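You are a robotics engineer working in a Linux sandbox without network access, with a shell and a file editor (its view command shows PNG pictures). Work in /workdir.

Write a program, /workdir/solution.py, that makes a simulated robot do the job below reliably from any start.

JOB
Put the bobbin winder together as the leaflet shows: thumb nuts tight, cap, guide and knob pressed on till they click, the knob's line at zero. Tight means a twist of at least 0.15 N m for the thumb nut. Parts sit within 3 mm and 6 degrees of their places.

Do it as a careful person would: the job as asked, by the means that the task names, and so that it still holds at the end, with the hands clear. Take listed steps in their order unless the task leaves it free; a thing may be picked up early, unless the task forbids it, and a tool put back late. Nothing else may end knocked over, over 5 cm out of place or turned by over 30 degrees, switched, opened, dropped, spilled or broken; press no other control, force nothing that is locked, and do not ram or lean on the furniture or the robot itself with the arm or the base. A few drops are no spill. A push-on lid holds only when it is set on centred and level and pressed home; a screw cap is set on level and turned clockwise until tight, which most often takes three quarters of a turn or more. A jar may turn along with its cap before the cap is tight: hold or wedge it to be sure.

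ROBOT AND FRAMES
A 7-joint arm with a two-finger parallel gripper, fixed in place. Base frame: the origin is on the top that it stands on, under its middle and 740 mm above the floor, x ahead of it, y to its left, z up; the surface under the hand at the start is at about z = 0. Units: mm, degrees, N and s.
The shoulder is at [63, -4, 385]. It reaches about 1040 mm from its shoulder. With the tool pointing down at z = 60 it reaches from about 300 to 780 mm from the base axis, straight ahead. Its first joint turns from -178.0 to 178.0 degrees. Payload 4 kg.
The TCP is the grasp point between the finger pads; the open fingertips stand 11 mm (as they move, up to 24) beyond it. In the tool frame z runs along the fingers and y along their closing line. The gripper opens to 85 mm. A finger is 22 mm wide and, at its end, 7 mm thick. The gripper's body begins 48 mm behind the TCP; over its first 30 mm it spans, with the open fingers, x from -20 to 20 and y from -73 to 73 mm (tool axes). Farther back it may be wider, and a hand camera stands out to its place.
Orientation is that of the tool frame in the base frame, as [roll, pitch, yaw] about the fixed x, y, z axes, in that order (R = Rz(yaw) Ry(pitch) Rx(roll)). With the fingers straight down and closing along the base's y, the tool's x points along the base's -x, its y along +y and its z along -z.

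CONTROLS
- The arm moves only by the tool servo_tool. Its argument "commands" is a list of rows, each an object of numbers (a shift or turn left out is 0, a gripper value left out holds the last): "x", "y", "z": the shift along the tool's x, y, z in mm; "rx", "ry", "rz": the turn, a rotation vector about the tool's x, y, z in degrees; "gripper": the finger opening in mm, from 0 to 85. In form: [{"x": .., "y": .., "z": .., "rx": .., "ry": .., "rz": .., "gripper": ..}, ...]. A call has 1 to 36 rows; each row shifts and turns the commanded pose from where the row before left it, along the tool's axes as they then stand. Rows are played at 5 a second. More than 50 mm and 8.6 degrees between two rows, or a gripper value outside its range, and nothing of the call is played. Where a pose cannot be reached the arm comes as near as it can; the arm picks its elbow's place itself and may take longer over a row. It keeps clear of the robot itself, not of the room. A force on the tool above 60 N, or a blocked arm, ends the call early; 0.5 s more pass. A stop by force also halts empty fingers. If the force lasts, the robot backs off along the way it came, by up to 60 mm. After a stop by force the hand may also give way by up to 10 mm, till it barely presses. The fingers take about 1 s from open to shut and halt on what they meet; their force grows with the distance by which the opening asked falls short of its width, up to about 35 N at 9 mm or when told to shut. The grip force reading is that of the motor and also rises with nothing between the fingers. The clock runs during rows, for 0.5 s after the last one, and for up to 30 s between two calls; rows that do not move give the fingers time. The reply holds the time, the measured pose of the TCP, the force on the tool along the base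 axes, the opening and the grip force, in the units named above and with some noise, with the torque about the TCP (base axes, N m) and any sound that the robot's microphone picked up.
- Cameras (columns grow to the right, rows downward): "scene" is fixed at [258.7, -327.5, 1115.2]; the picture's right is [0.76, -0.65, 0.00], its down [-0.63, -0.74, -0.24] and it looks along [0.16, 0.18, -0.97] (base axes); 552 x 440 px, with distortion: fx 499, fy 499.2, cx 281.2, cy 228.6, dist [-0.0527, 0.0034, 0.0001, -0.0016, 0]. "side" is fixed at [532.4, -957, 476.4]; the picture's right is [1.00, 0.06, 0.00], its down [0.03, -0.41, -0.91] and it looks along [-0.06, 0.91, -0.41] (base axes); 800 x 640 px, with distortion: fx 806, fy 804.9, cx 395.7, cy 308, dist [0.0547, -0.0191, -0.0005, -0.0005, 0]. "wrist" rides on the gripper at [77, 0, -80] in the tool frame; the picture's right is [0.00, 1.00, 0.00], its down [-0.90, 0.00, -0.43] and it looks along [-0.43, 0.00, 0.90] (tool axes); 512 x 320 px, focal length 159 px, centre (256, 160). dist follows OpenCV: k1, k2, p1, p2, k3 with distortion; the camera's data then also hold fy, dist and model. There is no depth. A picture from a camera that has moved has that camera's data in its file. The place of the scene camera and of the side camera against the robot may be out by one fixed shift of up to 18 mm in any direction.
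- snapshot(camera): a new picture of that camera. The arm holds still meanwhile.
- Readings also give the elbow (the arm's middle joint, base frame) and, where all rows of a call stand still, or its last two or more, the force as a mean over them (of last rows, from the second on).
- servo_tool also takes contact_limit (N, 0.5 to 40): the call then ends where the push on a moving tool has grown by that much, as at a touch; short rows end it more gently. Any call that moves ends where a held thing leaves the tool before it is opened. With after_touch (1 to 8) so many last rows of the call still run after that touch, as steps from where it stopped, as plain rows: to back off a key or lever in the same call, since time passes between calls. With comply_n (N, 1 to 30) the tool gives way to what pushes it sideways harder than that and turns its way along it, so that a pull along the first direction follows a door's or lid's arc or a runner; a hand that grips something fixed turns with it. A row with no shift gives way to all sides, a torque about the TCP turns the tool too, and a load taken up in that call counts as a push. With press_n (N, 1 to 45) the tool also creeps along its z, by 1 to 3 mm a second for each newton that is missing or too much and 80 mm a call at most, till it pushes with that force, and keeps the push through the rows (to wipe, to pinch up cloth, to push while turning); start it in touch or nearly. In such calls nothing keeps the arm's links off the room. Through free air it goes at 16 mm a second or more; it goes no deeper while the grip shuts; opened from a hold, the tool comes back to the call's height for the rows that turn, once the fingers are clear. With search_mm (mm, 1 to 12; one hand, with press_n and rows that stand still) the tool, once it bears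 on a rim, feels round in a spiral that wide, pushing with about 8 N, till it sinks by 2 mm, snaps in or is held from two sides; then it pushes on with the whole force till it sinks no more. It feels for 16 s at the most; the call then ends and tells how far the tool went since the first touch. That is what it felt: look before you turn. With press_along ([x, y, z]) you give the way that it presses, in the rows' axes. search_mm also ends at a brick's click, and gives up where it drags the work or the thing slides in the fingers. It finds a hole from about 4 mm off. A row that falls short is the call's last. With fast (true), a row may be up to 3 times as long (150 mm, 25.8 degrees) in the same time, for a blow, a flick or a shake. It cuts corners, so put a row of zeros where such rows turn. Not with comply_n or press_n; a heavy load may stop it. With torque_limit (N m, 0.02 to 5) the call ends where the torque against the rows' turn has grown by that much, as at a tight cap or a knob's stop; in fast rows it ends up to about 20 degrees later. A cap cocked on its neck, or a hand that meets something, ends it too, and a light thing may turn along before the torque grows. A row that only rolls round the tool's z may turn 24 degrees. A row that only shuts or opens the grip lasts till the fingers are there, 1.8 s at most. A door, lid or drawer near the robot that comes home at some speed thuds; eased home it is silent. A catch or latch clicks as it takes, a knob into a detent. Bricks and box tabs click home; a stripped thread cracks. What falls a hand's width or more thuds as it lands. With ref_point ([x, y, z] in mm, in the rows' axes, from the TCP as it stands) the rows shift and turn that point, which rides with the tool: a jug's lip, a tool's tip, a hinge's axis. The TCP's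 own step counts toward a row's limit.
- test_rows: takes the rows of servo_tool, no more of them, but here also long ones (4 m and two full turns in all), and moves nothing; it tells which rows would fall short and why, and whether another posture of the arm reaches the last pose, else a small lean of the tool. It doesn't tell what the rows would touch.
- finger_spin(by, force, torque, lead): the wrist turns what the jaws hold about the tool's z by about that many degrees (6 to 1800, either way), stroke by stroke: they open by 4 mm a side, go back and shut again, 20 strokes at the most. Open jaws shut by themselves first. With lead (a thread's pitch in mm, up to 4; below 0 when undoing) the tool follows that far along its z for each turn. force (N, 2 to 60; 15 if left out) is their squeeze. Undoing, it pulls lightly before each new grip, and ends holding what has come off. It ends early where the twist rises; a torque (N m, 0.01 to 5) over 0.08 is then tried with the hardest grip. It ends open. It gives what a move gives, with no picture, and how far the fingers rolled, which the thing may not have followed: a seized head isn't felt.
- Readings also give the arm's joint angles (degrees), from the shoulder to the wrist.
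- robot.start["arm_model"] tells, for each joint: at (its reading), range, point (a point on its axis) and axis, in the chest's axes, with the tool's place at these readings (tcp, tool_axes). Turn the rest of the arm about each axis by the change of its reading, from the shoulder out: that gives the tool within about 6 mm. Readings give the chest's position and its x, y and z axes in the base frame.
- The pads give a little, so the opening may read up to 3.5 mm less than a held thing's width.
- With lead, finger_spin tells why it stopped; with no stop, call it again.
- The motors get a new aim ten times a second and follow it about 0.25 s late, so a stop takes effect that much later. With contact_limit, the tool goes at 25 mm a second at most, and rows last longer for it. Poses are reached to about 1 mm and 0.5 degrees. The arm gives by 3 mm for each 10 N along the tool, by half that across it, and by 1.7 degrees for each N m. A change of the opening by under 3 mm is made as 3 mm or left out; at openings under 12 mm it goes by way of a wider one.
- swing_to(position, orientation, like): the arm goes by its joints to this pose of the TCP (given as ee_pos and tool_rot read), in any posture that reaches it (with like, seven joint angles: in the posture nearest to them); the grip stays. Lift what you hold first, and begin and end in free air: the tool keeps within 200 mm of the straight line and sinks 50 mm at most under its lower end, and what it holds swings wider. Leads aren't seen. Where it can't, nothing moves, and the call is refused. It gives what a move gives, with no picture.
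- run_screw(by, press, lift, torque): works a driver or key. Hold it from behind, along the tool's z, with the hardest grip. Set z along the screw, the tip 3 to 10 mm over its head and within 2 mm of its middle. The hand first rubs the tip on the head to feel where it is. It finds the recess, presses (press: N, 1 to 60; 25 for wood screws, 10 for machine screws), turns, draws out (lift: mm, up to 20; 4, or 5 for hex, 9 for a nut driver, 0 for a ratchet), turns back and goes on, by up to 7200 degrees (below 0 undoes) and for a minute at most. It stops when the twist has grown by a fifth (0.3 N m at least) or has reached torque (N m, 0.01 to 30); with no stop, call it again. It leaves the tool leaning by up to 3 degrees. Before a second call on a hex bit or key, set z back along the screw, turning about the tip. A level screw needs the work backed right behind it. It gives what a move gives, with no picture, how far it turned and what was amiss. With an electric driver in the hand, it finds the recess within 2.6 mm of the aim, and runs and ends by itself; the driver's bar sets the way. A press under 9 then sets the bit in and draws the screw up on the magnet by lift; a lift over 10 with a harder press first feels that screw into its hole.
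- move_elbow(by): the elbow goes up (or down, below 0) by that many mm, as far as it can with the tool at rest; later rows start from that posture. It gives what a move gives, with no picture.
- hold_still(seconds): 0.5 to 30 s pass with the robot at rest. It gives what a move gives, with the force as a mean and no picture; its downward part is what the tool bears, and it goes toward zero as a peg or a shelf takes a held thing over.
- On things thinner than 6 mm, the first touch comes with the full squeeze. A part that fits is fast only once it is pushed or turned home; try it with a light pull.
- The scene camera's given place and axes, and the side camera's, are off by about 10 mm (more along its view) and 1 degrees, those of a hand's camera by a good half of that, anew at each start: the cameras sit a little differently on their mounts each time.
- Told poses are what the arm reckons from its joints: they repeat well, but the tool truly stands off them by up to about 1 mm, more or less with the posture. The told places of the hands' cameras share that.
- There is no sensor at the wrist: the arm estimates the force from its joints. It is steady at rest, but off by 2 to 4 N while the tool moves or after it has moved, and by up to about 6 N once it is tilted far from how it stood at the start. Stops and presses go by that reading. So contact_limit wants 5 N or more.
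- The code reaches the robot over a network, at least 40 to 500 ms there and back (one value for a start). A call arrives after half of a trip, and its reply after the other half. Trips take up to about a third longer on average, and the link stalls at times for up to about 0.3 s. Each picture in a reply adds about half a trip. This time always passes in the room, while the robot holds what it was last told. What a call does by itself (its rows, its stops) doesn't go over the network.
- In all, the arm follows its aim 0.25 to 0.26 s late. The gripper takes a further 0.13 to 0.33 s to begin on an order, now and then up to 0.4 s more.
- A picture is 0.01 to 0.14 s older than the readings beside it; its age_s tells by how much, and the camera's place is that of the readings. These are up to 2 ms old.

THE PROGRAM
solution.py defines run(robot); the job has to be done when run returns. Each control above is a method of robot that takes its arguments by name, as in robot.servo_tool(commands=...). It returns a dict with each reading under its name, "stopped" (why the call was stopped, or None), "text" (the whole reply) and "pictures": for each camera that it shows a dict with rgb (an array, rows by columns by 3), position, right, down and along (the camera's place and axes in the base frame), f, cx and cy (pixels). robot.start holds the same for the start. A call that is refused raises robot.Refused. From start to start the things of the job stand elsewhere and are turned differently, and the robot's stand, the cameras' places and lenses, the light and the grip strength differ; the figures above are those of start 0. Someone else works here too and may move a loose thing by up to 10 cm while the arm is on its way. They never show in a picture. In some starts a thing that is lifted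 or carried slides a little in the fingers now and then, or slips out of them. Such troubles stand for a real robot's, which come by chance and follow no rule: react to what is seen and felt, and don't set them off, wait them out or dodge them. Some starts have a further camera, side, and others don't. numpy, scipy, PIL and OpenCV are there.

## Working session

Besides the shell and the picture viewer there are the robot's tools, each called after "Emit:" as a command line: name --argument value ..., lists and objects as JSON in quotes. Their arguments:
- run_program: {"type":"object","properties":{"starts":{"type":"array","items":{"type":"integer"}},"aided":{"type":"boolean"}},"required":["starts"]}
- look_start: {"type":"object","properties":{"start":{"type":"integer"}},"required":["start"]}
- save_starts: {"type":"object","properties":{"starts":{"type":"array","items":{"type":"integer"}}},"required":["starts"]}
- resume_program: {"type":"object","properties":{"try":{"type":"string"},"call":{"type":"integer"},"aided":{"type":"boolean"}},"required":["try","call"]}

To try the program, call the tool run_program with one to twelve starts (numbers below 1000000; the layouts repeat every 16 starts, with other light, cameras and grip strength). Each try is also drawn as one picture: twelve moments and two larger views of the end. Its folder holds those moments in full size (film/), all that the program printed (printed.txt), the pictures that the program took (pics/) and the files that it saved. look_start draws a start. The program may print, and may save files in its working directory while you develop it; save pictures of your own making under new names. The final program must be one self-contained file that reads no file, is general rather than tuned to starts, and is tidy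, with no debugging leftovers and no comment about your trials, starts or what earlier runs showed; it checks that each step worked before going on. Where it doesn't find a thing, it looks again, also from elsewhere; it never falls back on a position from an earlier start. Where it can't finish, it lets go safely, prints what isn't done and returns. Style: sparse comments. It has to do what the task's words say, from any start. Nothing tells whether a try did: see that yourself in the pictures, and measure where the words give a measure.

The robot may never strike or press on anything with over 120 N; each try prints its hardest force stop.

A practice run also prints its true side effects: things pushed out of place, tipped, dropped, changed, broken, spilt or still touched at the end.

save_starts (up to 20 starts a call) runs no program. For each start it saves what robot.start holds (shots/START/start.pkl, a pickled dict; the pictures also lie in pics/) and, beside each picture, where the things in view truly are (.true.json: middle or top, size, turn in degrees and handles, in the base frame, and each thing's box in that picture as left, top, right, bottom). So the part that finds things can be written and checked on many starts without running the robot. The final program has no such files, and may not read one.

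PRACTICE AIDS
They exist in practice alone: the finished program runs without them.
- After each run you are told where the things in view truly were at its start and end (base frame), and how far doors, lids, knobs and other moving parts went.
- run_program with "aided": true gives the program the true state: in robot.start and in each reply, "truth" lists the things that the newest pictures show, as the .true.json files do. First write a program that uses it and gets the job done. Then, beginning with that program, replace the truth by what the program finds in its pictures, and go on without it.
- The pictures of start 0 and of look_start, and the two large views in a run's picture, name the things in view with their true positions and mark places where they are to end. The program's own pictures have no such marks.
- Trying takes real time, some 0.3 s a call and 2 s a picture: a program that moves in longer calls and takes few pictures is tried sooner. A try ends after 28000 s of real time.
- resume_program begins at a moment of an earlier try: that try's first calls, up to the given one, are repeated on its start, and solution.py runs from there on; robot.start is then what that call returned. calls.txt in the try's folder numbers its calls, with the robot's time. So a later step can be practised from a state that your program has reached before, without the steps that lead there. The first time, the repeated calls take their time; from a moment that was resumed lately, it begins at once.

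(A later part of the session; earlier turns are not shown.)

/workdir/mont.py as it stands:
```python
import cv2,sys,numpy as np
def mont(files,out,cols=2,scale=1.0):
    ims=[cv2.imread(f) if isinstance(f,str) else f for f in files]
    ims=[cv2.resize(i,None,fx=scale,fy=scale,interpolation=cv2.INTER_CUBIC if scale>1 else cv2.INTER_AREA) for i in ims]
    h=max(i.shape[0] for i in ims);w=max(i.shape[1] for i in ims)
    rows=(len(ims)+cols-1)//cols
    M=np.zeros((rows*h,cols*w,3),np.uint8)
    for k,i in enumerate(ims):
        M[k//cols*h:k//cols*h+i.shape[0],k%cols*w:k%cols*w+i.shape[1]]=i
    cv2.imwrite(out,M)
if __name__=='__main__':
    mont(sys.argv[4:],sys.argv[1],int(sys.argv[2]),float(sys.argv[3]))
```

View /workdir/v/a.png

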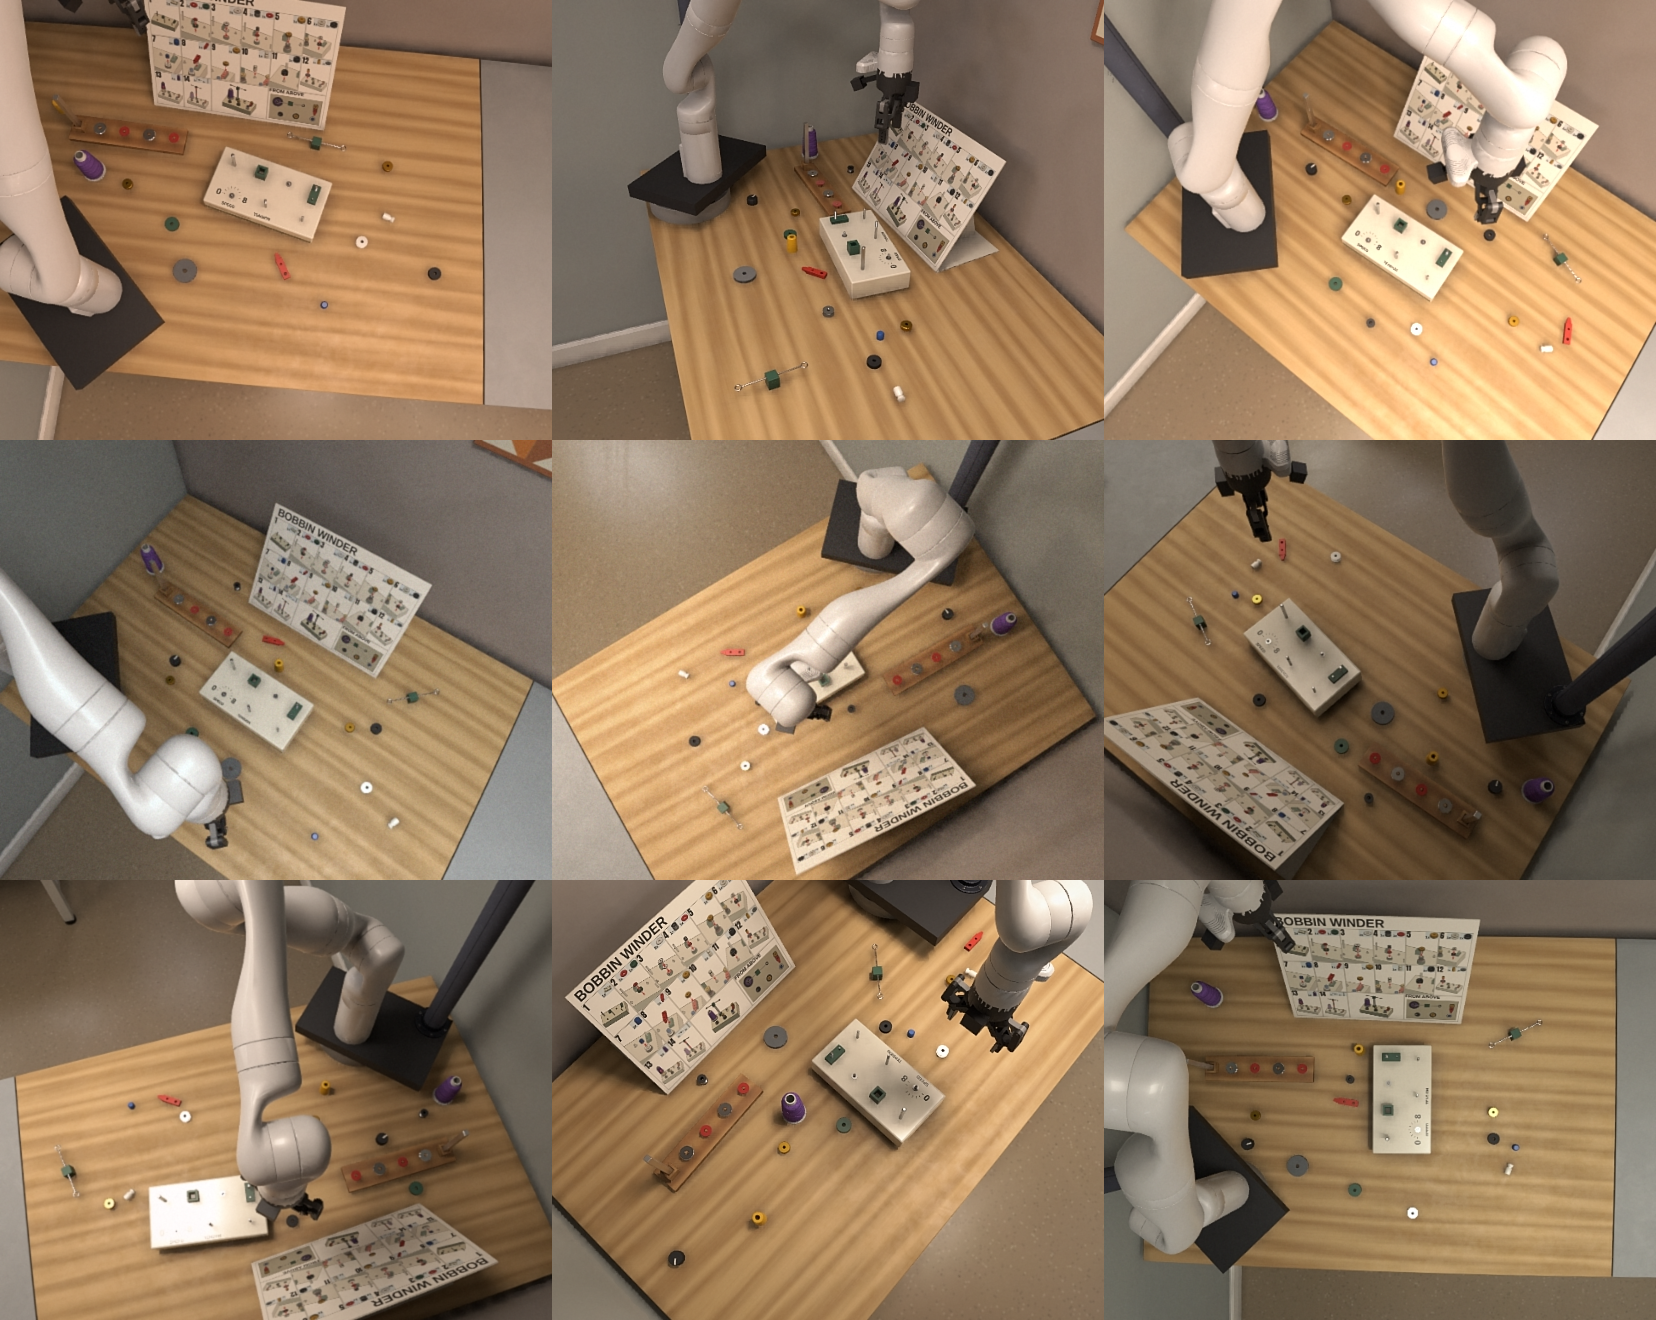

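View /workdir/v/b.png

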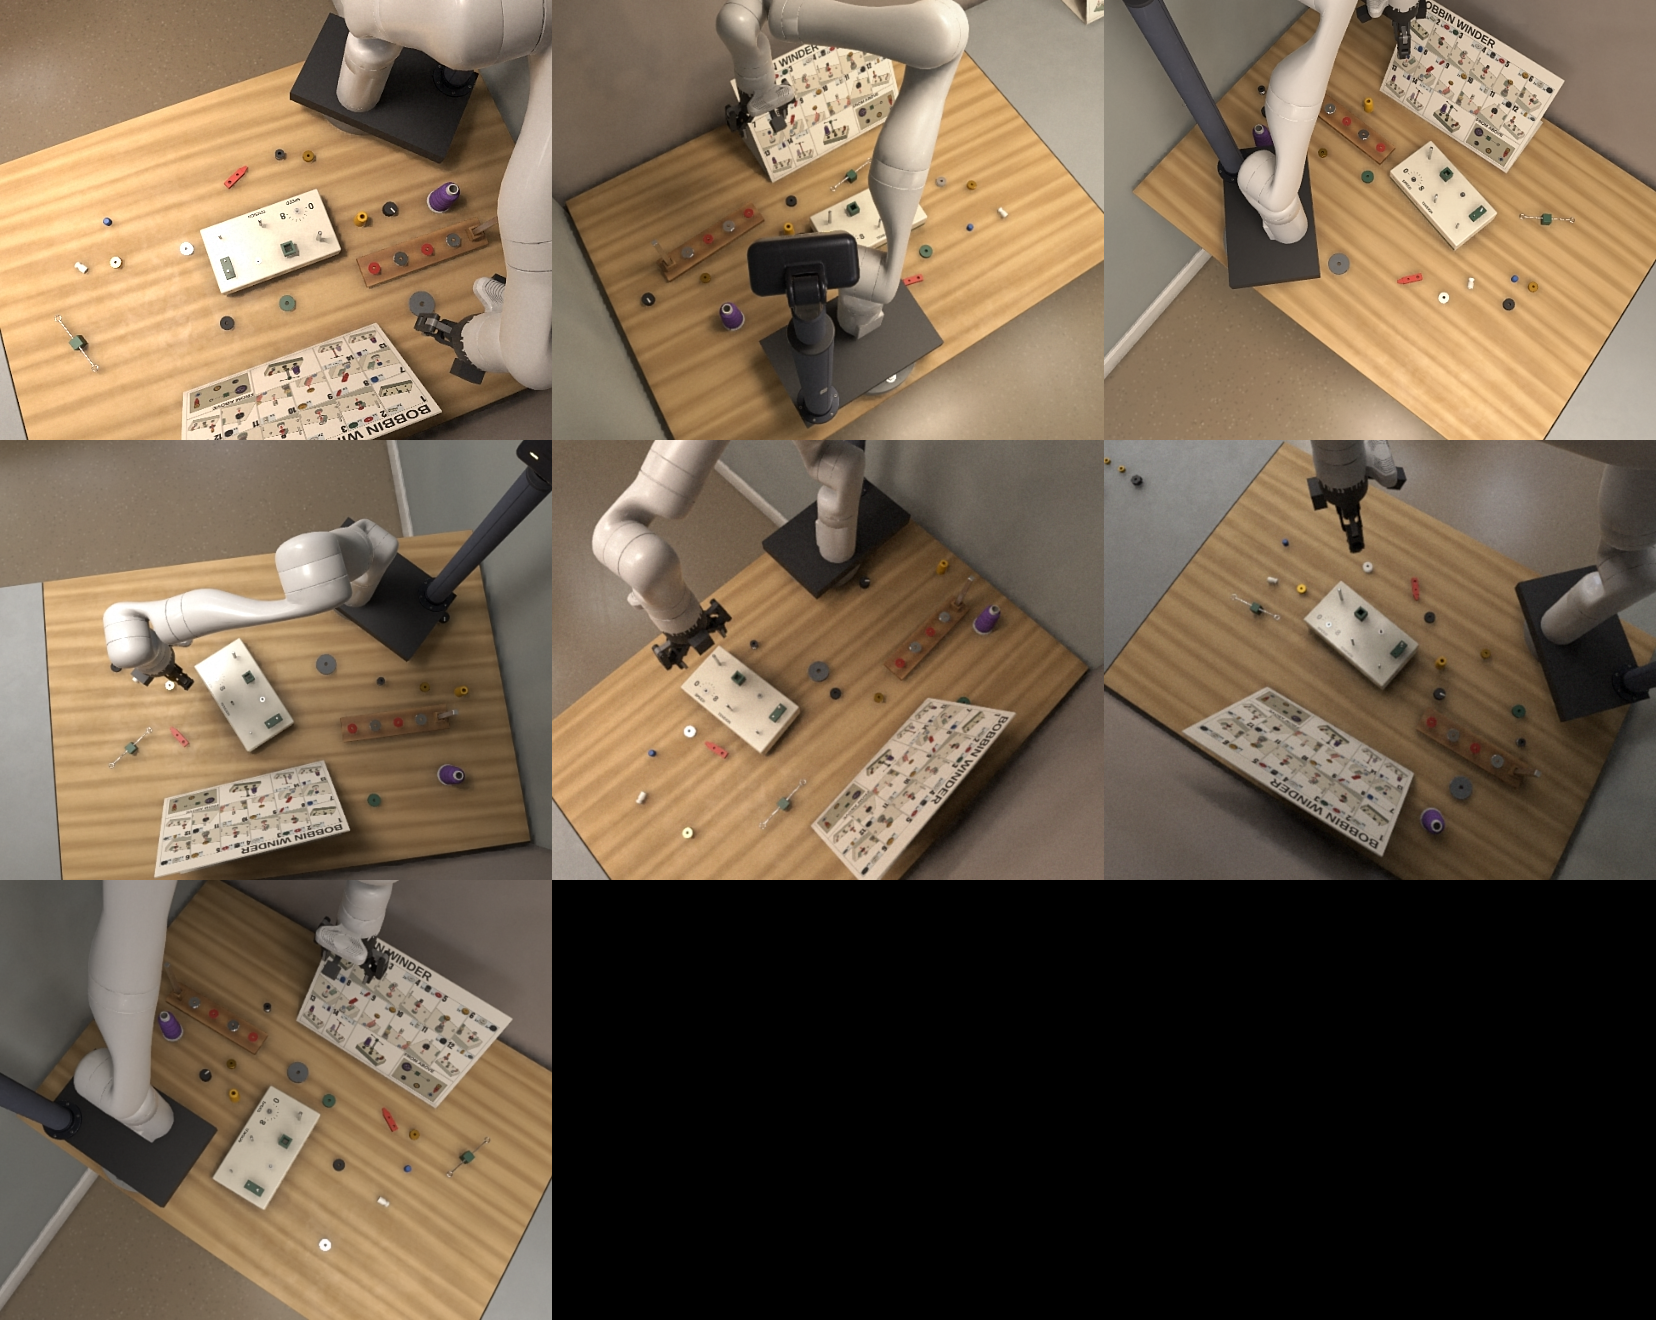

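View /workdir/v/c.png

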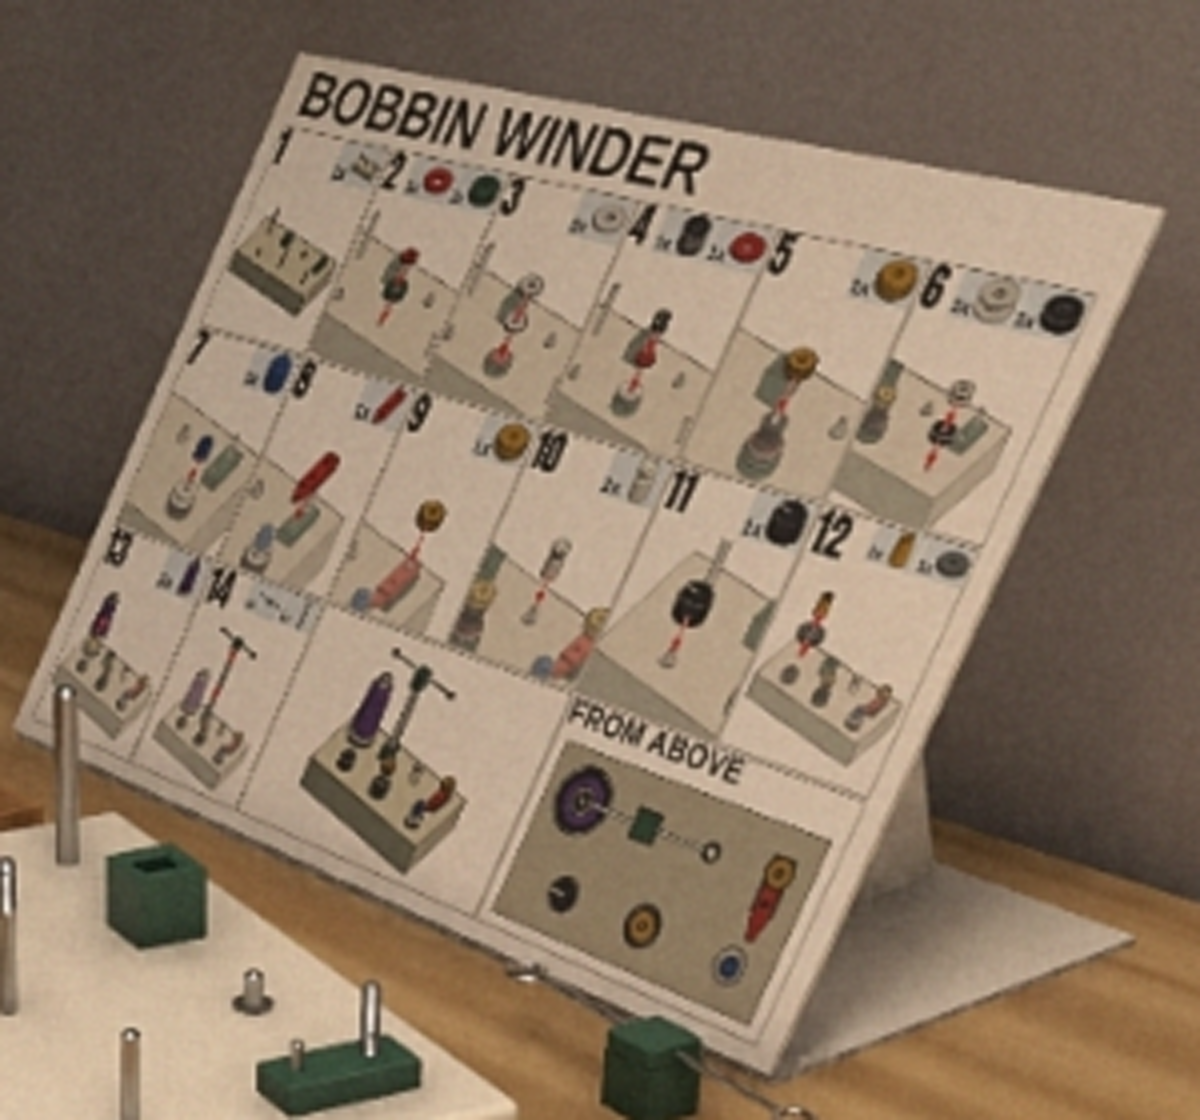

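```bash
cd /workdir; cat > tr.py <<'E'
import json,glob,pickle
def things(s):
    out={}
    for f in sorted(glob.glob(f'shots/{s}/pics/*.true.json')):
        for t in json.load(open(f))['things']:
            out[(t['name'],tuple(t['centre']))]=t
    return list(out.values())
if __name__=='__main__':
    from collections import defaultdict
    D=defaultdict(list)
    for s in range(16):
        d=pickle.load(open(f'shots/{s}/start.pkl','rb'))
        print(s,d['ee_pos'],d['tool_rot'],d['joint angles'],d['chest position'],list(d['pictures']))
        for t in things(s): D[t['name']].append((s,t))
    for n,l in D.items():
        print(n, set(tuple(t['size']) for s,t in l), set(t['tilt'] for s,t in l), set(tuple(t['foot_top_z']) for s,t in l), set(k for s,t in l for k in t))
        print('   ',' '.join(f"{s}:({t['centre'][0]:.0f},{t['centre'][1]:.0f},{t['yaw']:.0f})" for s,t in l))
E
python3 tr.py
```

```text
0 [435.5, 324.9, 322.4] [180.0, 0.1, -179.9] [34.1, 29.9, -10.6, 82.8, 5.8, 67.8, 134.5] [0.2, -0.1, 384.9] ['scene', 'wrist', 'side']
1 [538.3, 76.4, 296.2] [180.0, 0.0, 180.0] [-21.6, 39.7, -52.9, 87.1, 32.9, 69.7, 143.5] [-0.0, -0.1, 385.0] ['scene', 'wrist', 'side']
2 [530.5, -119.0, 347.7] [180.0, 0.0, 180.0] [14.8, 31.6, 48.0, 83.9, -23.7, 75.0, -144.9] [-0.2, -0.1, 384.9] ['scene', 'wrist', 'side']
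3 [352.1, -332.9, 297.9] [-180.0, 0.0, -179.9] [-46.0, 24.2, 4.2, 96.7, -2.0, 59.2, -129.1] [-0.0, 0.0, 384.8] ['scene', 'wrist', 'side']
4 [537.9, -80.4, 346.7] [-180.0, 0.1, -179.9] [20.1, 31.8, 49.0, 84.3, -24.3, 74.9, -148.9] [-0.0, 0.0, 384.9] ['scene', 'wrist', 'side']
5 [495.2, -224.6, 335.9] [-180.0, 0.0, 179.9] [-7.4, 29.5, 32.1, 84.0, -16.1, 71.0, -138.8] [0.0, -0.0, 384.8] ['scene', 'wrist', 'side']
6 [540.4, 61.0, 280.4] [-180.0, 0.1, -180.0] [-26.2, 44.1, -59.7, 88.6, 39.6, 70.4, 139.9] [-0.1, 0.0, 384.6] ['scene', 'wrist', 'side']
7 [338.8, 424.8, 274.0] [180.0, 0.0, 180.0] [51.0, 34.1, -9.2, 85.0, 5.8, 61.3, 118.6] [-0.0, 0.2, 384.8] ['scene', 'wrist', 'side']
8 [533.1, 256.0, 336.5] [-180.0, 0.0, -179.9] [12.5, 37.5, -29.9, 71.2, 18.2, 75.9, 138.5] [0.1, -0.2, 384.7] ['scene', 'wrist', 'side']
9 [474.8, 310.9, 275.7] [-179.9, 0.0, -180.0] [29.4, 35.6, -12.4, 82.4, 8.1, 62.9, 136.9] [-0.1, -0.0, 384.8] ['scene', 'wrist', 'side']
10 [465.4, -5.5, 329.0] [179.9, -0.1, 179.9] [-46.6, 37.3, -74.2, 98.6, 37.2, 73.7, 143.9] [-0.2, 0.1, 384.9] ['scene', 'wrist', 'side']
11 [373.3, 358.5, 283.0] [180.0, 0.0, -180.0] [43.6, 29.6, -7.7, 91.0, 4.4, 59.7, 127.4] [-0.1, 0.1, 385.0] ['scene', 'wrist', 'side']
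12 [507.4, -194.4, 315.4] [-179.9, 0.0, -179.9] [0.1, 31.6, 38.1, 86.8, -20.2, 68.7, -138.7] [0.1, 0.0, 384.8] ['scene', 'wrist', 'side']
13 [143.1, -436.6, 304.4] [179.9, 0.0, 179.9] [-76.3, 24.0, 4.4, 95.6, -2.1, 60.6, -98.7] [0.1, -0.0, 384.8] ['scene', 'wrist', 'side']
14 [499.8, -213.3, 358.0] [180.0, 0.0, 179.9] [-5.0, 28.7, 33.9, 81.5, -16.1, 74.7, -140.2] [-0.0, -0.1, 384.7] ['scene', 'wrist', 'side']
15 [503.1, -205.6, 313.2] [180.0, 0.0, 180.0] [-1.3, 31.8, 38.1, 86.9, -20.4, 68.4, -137.2] [0.1, 0.0, 384.9] ['scene', 'wrist', 'side']
winder housing {(260.0, 140.0, 116.0)} {0} {(0.0, 116.0)} {'centre', 'box', 'foot_top_z', 'tilt', 'size', 'name', 'yaw'}
    0:(469,-42,-60) 1:(527,-38,132) 2:(413,-109,-42) 3:(450,-81,-46) 4:(431,-92,-45) 5:(486,-62,124) 6:(613,-87,127) 7:(444,320,-92) 8:(496,-124,46) 9:(414,-39,-45) 10:(268,-164,-92) 11:(451,55,-59) 12:(438,-64,71) 13:(177,-438,8) 14:(520,-115,125) 15:(156,-243,-178)
tension base {(33.0, 33.0, 10.0)} {0} {(0.0, 10.0)} {'centre', 'box', 'foot_top_z', 'tilt', 'size', 'name', 'yaw'}
    0:(259,50,10) 1:(325,-24,-119) 2:(243,-172,176) 3:(273,-126,160) 4:(249,28,-46) 5:(426,157,66) 6:(324,316,-138) 7:(558,326,-63) 8:(255,-204,118) 9:(513,45,130) 10:(131,-251,-113) 11:(268,140,76) 12:(446,364,-159) 13:(561,-40,-108) 14:(186,164,138) 15:(340,-305,85)
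felt washer {(25.0, 25.0, 3.0)} {0} {(24.0, 27.0)} {'centre', 'box', 'foot_top_z', 'tilt', 'size', 'name', 'yaw'}
    0:(308,298,-48) 0:(388,210,-48) 1:(298,211,-42) 1:(387,130,-42) 2:(312,186,-42) 2:(401,106,-42) 3:(327,220,-47) 3:(409,132,-47) 4:(303,223,-47) 4:(385,135,-47) 5:(269,282,-44) 5:(356,199,-44) 6:(286,258,-45) 6:(371,173,-45) 7:(764,120,-177) 7:(644,114,-177) 8:(286,187,-45) 8:(371,103,-45) 9:(289,266,-46) 9:(373,180,-46) 10:(430,203,-84) 10:(441,83,-84) 11:(232,299,-48) 11:(312,210,-48) 12:(251,294,-45) 12:(336,209,-45) 13:(375,34,-88) 13:(379,-85,-88) 14:(322,223,-45) 14:(407,138,-45) 15:(368,62,-89) 15:(370,-58,-89)
tension disc {(30.0, 30.0, 3.0)} {0} {(24.0, 27.0)} {'centre', 'box', 'foot_top_z', 'tilt', 'size', 'name', 'yaw'}
    0:(268,343,-48) 0:(348,254,-48) 1:(254,251,-42) 1:(342,170,-42) 2:(267,226,-42) 2:(357,146,-42) 3:(287,264,-47) 3:(368,176,-47) 4:(262,267,-47) 4:(344,179,-47) 5:(226,323,-44) 5:(313,240,-44) 6:(244,301,-45) 6:(329,216,-45) 7:(823,123,-177) 7:(704,117,-177) 8:(244,230,-45) 8:(329,145,-45) 9:(247,309,-46) 9:(331,223,-46) 10:(424,262,-84) 10:(435,143,-84) 11:(192,344,-48) 11:(272,254,-48) 12:(208,336,-45) 12:(293,251,-45) 13:(373,94,-88) 13:(377,-25,-88) 14:(279,265,-45) 14:(364,180,-45) 15:(368,122,-89) 15:(369,2,-89)
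tension spring {(20.0, 20.0, 16.0)} {0} {(0.0, 16.0)} {'centre', 'box', 'foot_top_z', 'tilt', 'size', 'name', 'yaw'}
    0:(93,229,-38) 1:(334,347,-126) 2:(315,-277,100) 3:(457,283,-120) 4:(484,35,140) 5:(383,279,18) 6:(137,257,-86) 7:(687,25,-47) 8:(438,3,-111) 9:(224,-106,36) 10:(132,-58,-53) 11:(10,436,128) 12:(188,195,-97) 13:(79,-317,-160) 14:(205,238,69) 15:(466,-38,87)
stop lever {(63.0, 16.0, 10.0)} {0} {(0.0, 10.0)} {'centre', 'box', 'foot_top_z', 'tilt', 'size', 'name', 'yaw'}
    0:(390,-186,74) 1:(445,-131,179) 2:(774,-360,69) 3:(528,88,-27) 4:(409,-305,-78) 5:(509,-380,86) 6:(423,-332,-80) 7:(2,260,180) 8:(391,-29,126) 9:(308,-172,160) 10:(87,-174,76) 11:(336,-148,-175) 12:(626,-135,-99) 13:(222,-560,-165) 14:(351,-212,81) 15:(382,-455,59)
drive collar {(29.0, 29.0, 10.0)} {0} {(0.0, 10.0)} {'centre', 'box', 'foot_top_z', 'tilt', 'size', 'name', 'yaw'}
    0:(645,-422,98) 1:(672,-326,165) 2:(639,-101,-43) 3:(737,-209,125) 4:(658,-342,-153) 5:(599,19,-77) 6:(536,91,-37) 7:(322,245,95) 8:(592,-351,-156) 9:(603,-50,133) 10:(425,-30,-62) 11:(571,-245,3) 12:(585,-382,91) 13:(321,-255,-82) 14:(336,-126,-148) 15:(216,-409,28)
empty bobbin {(25.0, 25.0, 11.0)} {0} {(0.0, 11.0)} {'centre', 'box', 'foot_top_z', 'tilt', 'size', 'name', 'yaw'}
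    0:(566,-261,-62) 1:(532,-237,66) 2:(419,-305,6) 3:(673,-345,-50) 4:(588,-175,-18) 5:(374,-335,-115) 6:(440,-270,-113) 7:(283,379,-76) 8:(319,-345,-88) 9:(499,-198,-128) 10:(273,-399,-135) 11:(413,-206,35) 12:(324,-259,9) 13:(145,-580,-130) 14:(458,-304,-90) 15:(40,-479,52)
felt pad {(54.0, 54.0, 9.0)} {0} {(0.0, 9.0)} {'centre', 'box', 'foot_top_z', 'tilt', 'size', 'name', 'yaw'}
    0:(216,-55,-105) 1:(303,-208,139) 2:(519,-15,137) 3:(356,-233,-74) 4:(381,318,-95) 5:(323,96,55) 6:(372,68,-143) 7:(506,75,-88) 8:(191,-61,84) 9:(397,302,148) 10:(225,64,148) 11:(166,-85,150) 12:(240,54,-41) 13:(248,-245,125) 14:(377,304,-84) 15:(360,-200,115)
cone holder {(27.0, 27.0, 42.0)} {0} {(0.0, 42.0)} {'centre', 'box', 'foot_top_z', 'tilt', 'size', 'name', 'yaw'}
    0:(227,459,-94) 1:(357,-73,126) 2:(434,52,119) 3:(527,7,-136) 4:(263,-151,42) 5:(232,219,-173) 6:(203,5,-163) 7:(821,328,-102) 8:(506,38,-74) 9:(286,114,-157) 10:(351,18,-178) 11:(297,344,-139) 12:(83,379,146) 13:(266,207,56) 14:(344,1,-177) 15:(219,-103,-27)
quilting thread cone {(52.0, 50.0, 100.0)} {0} {(0.0, 100.0)} {'centre', 'box', 'foot_top_z', 'tilt', 'size', 'name', 'yaw'}
    0:(195,274,43) 1:(177,388,175) 2:(107,333,-90) 3:(225,405,169) 4:(175,378,-76) 5:(26,325,19) 6:(63,284,76) 7:(608,226,15) 8:(329,405,-79) 9:(173,255,-21) 10:(222,242,-74) 11:(7,269,-23) 12:(278,478,-75) 13:(456,163,-176) 14:(464,357,-113) 15:(277,130,-93)
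square mast {(12.0, 12.0, 150.0)} {0} {(14.0, 164.0)} {'centre', 'box', 'foot_top_z', 'tilt', 'size', 'name', 'yaw'}
    0:(234,380,-48) 1:(217,285,-42) 2:(230,259,-42) 3:(253,301,-47) 4:(228,303,-47) 5:(190,358,-44) 6:(208,336,-45) 7:(873,126,-177) 8:(208,265,-45) 9:(213,345,-46) 10:(419,312,-84) 11:(159,381,-48) 12:(173,371,-45) 13:(371,144,-88) 14:(244,301,-45) 15:(367,172,-89)
eyelet bar {(149.0, 22.0, 27.0)} {0} {(0.0, 27.0)} {'centre', 'box', 'foot_top_z', 'tilt', 'size', 'name', 'yaw'}
    0:(643,-13,-55) 1:(517,-454,49) 2:(798,-189,114) 3:(851,-150,180) 4:(802,-225,-123) 5:(727,-200,109) 6:(699,-437,-121) 7:(233,145,-135) 8:(808,-201,161) 9:(769,-310,66) 10:(404,-200,-80) 11:(710,-42,-12) 12:(724,-211,-9) 13:(431,-526,94) 14:(768,-256,-40) 15:(401,-663,-18)
thumb nut {(25.0, 25.0, 14.0)} {0} {(0.0, 14.0)} {'centre', 'box', 'foot_top_z', 'tilt', 'size', 'name', 'yaw'}
    0:(237,193,100) 1:(292,67,-7) 2:(294,41,-74) 3:(234,29,-82) 4:(171,-13,-113) 5:(178,74,-49) 6:(290,22,59) 7:(679,265,179) 8:(202,105,137) 9:(201,-47,-170) 10:(348,254,94) 11:(158,222,-20) 12:(130,297,25) 13:(403,-185,34) 14:(224,3,52) 15:(285,-49,88)
```

Emit:
look_start --start 7

```text
time: 0.0
ee_pos: [338.8, 424.8, 274.0]
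tool_rot: [180.0, 0.0, 180.0]
contact_force: [0.0, 0.0, 0.0]
moment: [0.0, 0.0, 0.0]
finger_gap: 85.2
gripper_force: 0.1
joint angles: [51.0, 34.1, -9.2, 85.0, 5.8, 61.3, 118.6]
elbow: [212.2, 179.0, 733.9]
chest position: [-0.0, 0.2, 384.8]
chest axes: [[1.0, -0.0004, 0.0], [0.0004, 1.0, 0.0], [0.0, 0.0, 1.0]]
pictures: runs/002_start7/pics/000_scene.png, runs/002_start7/pics/000_wrist.png, runs/002_start7/pics/000_side.png
```

View /workdir/runs/002_start7/pics/000_side.png

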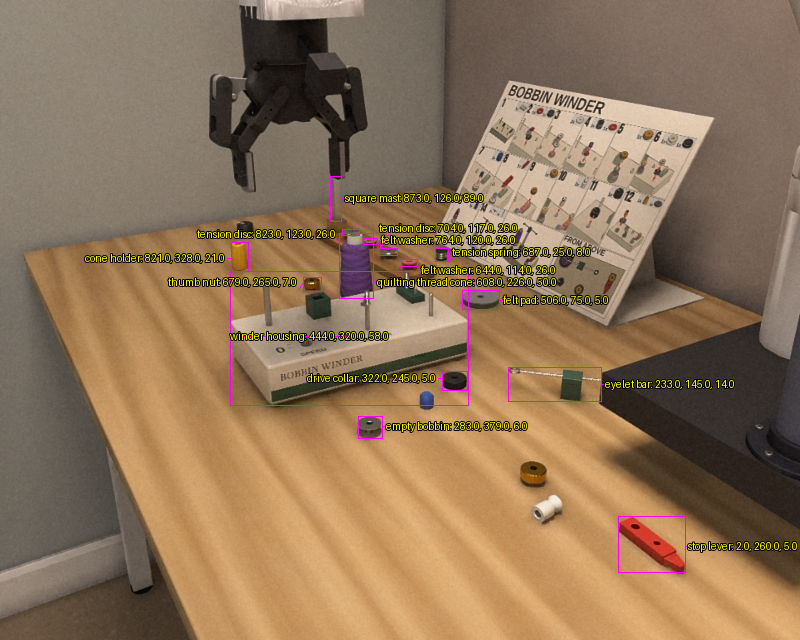

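```bash
cd /workdir; python3 mont.py v/a.png 3 0.7 shots/{1,2,3,4,5,6,7,8,9}/pics/000_side.png; python3 mont.py v/b.png 3 0.7 shots/{10,11,12,13,14,15}/pics/000_side.png
```

```text
(no output)
```

View /workdir/v/a.png

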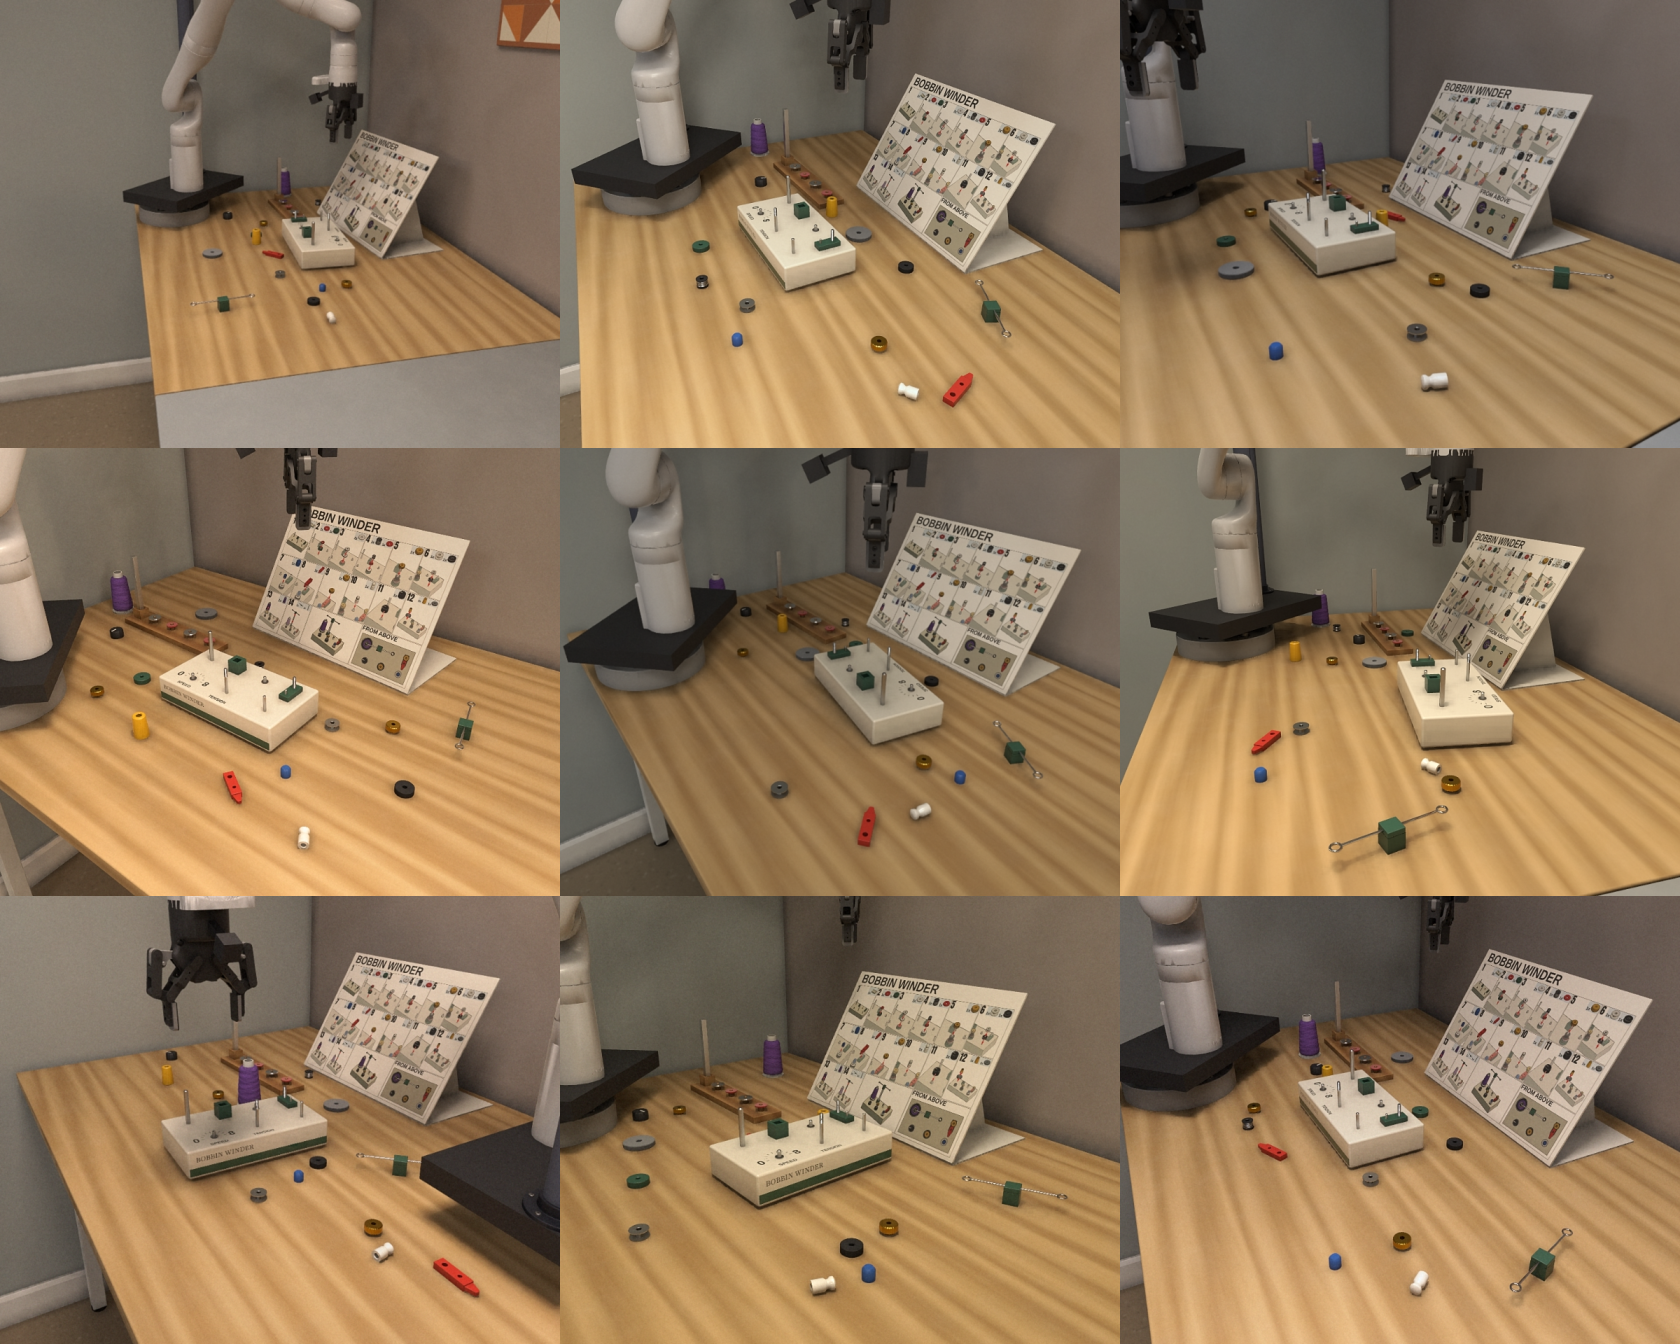

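View /workdir/v/b.png

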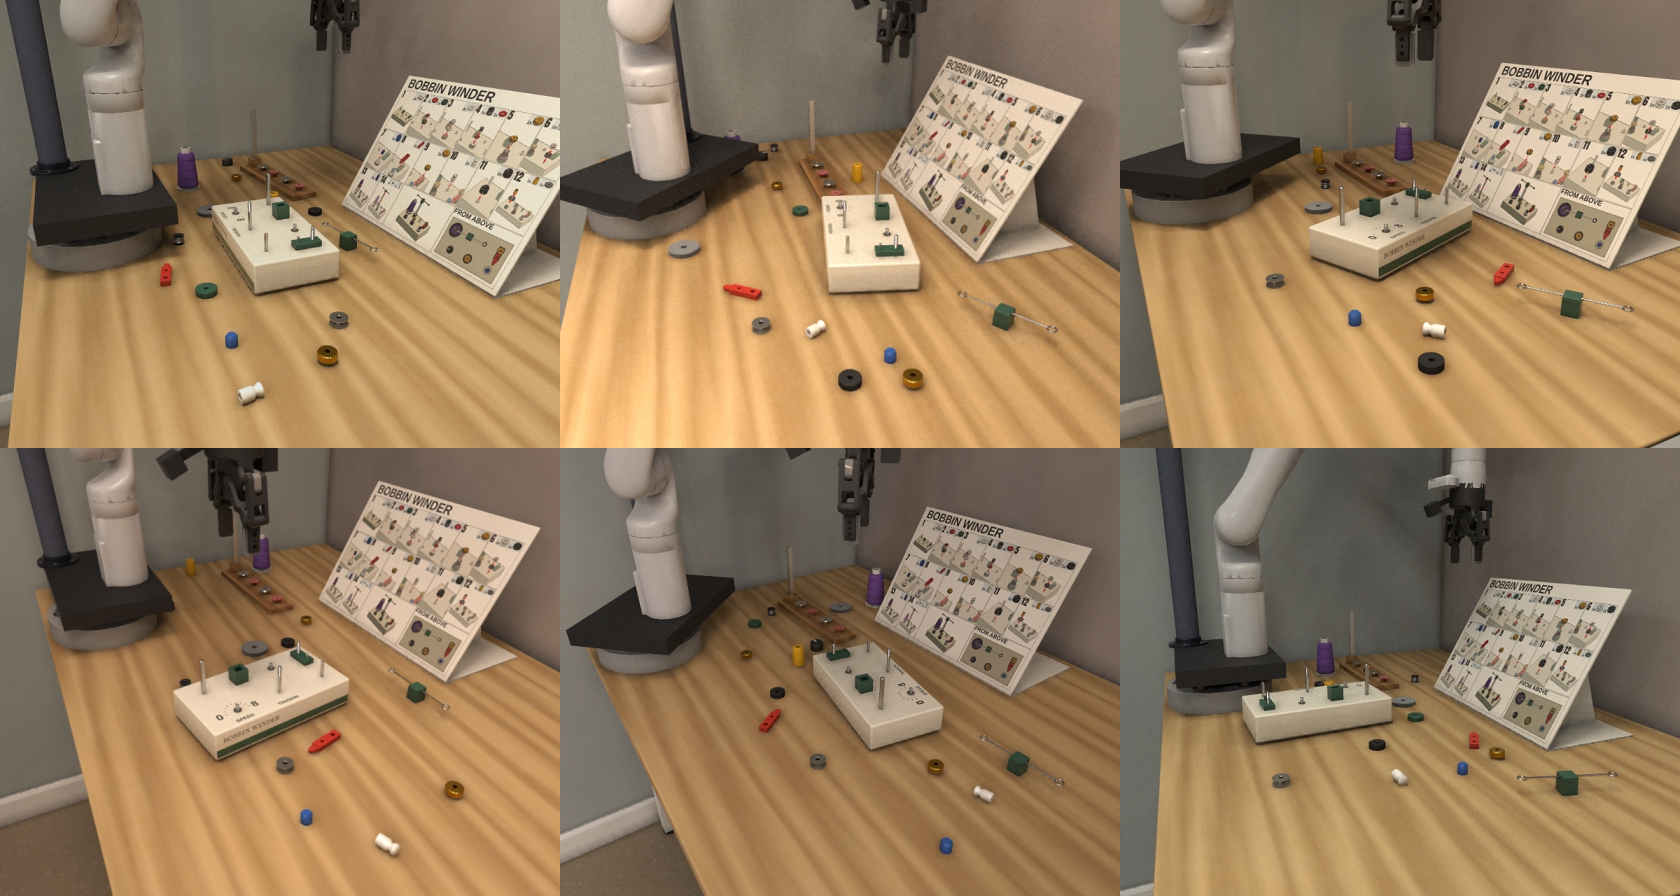

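```bash
cd /workdir; cat > t1.py <<'E'
import pickle,numpy as np,cv2
d=pickle.load(open('shots/0/start.pkl','rb'))
def ray(p,u,v):
    K=np.array([[p['f'],0,p['cx']],[0,p.get('fy',p['f']),p['cy']],[0,0,1]])
    x,y=cv2.undistortPoints(np.array([[[u,v]]],float),K,np.array(p.get('dist',[0]*5),float)).ravel()
    r=x*p['right']+y*p['down']+p['along']
    return p['position'],r/np.linalg.norm(r)
def tri(rs):
    A=sum(np.eye(3)-np.outer(r,r) for o,r in rs); b=sum((np.eye(3)-np.outer(r,r))@o for o,r in rs)
    return np.linalg.solve(A,b)
sc,sd,wr=[d['pictures'][k] for k in('scene','side','wrist')]
print(tri([ray(sc,156,105),ray(sd,364,244),ray(wr,257,110)]))
print(tri([ray(sc,325,130),ray(sd,554,328)]))
print(tri([ray(sc,346,7),ray(sd,651,112)]))
print(tri([ray(sd,435,73),ray(wr,335,251)]))
E
python3 t1.py; python3 mont.py v/a.png 3 1 shots/{0,1,2,3,4,5,6,7,8,10,13,15}/pics/000_wrist.png
```

```text
[406.21110358 321.90810159  13.4944884 ]
[674.6087241   -6.02324577  23.04871539]
[784.15113584  86.60273738 281.49902536]
[514.41304761 408.50086322 287.56169065]
```

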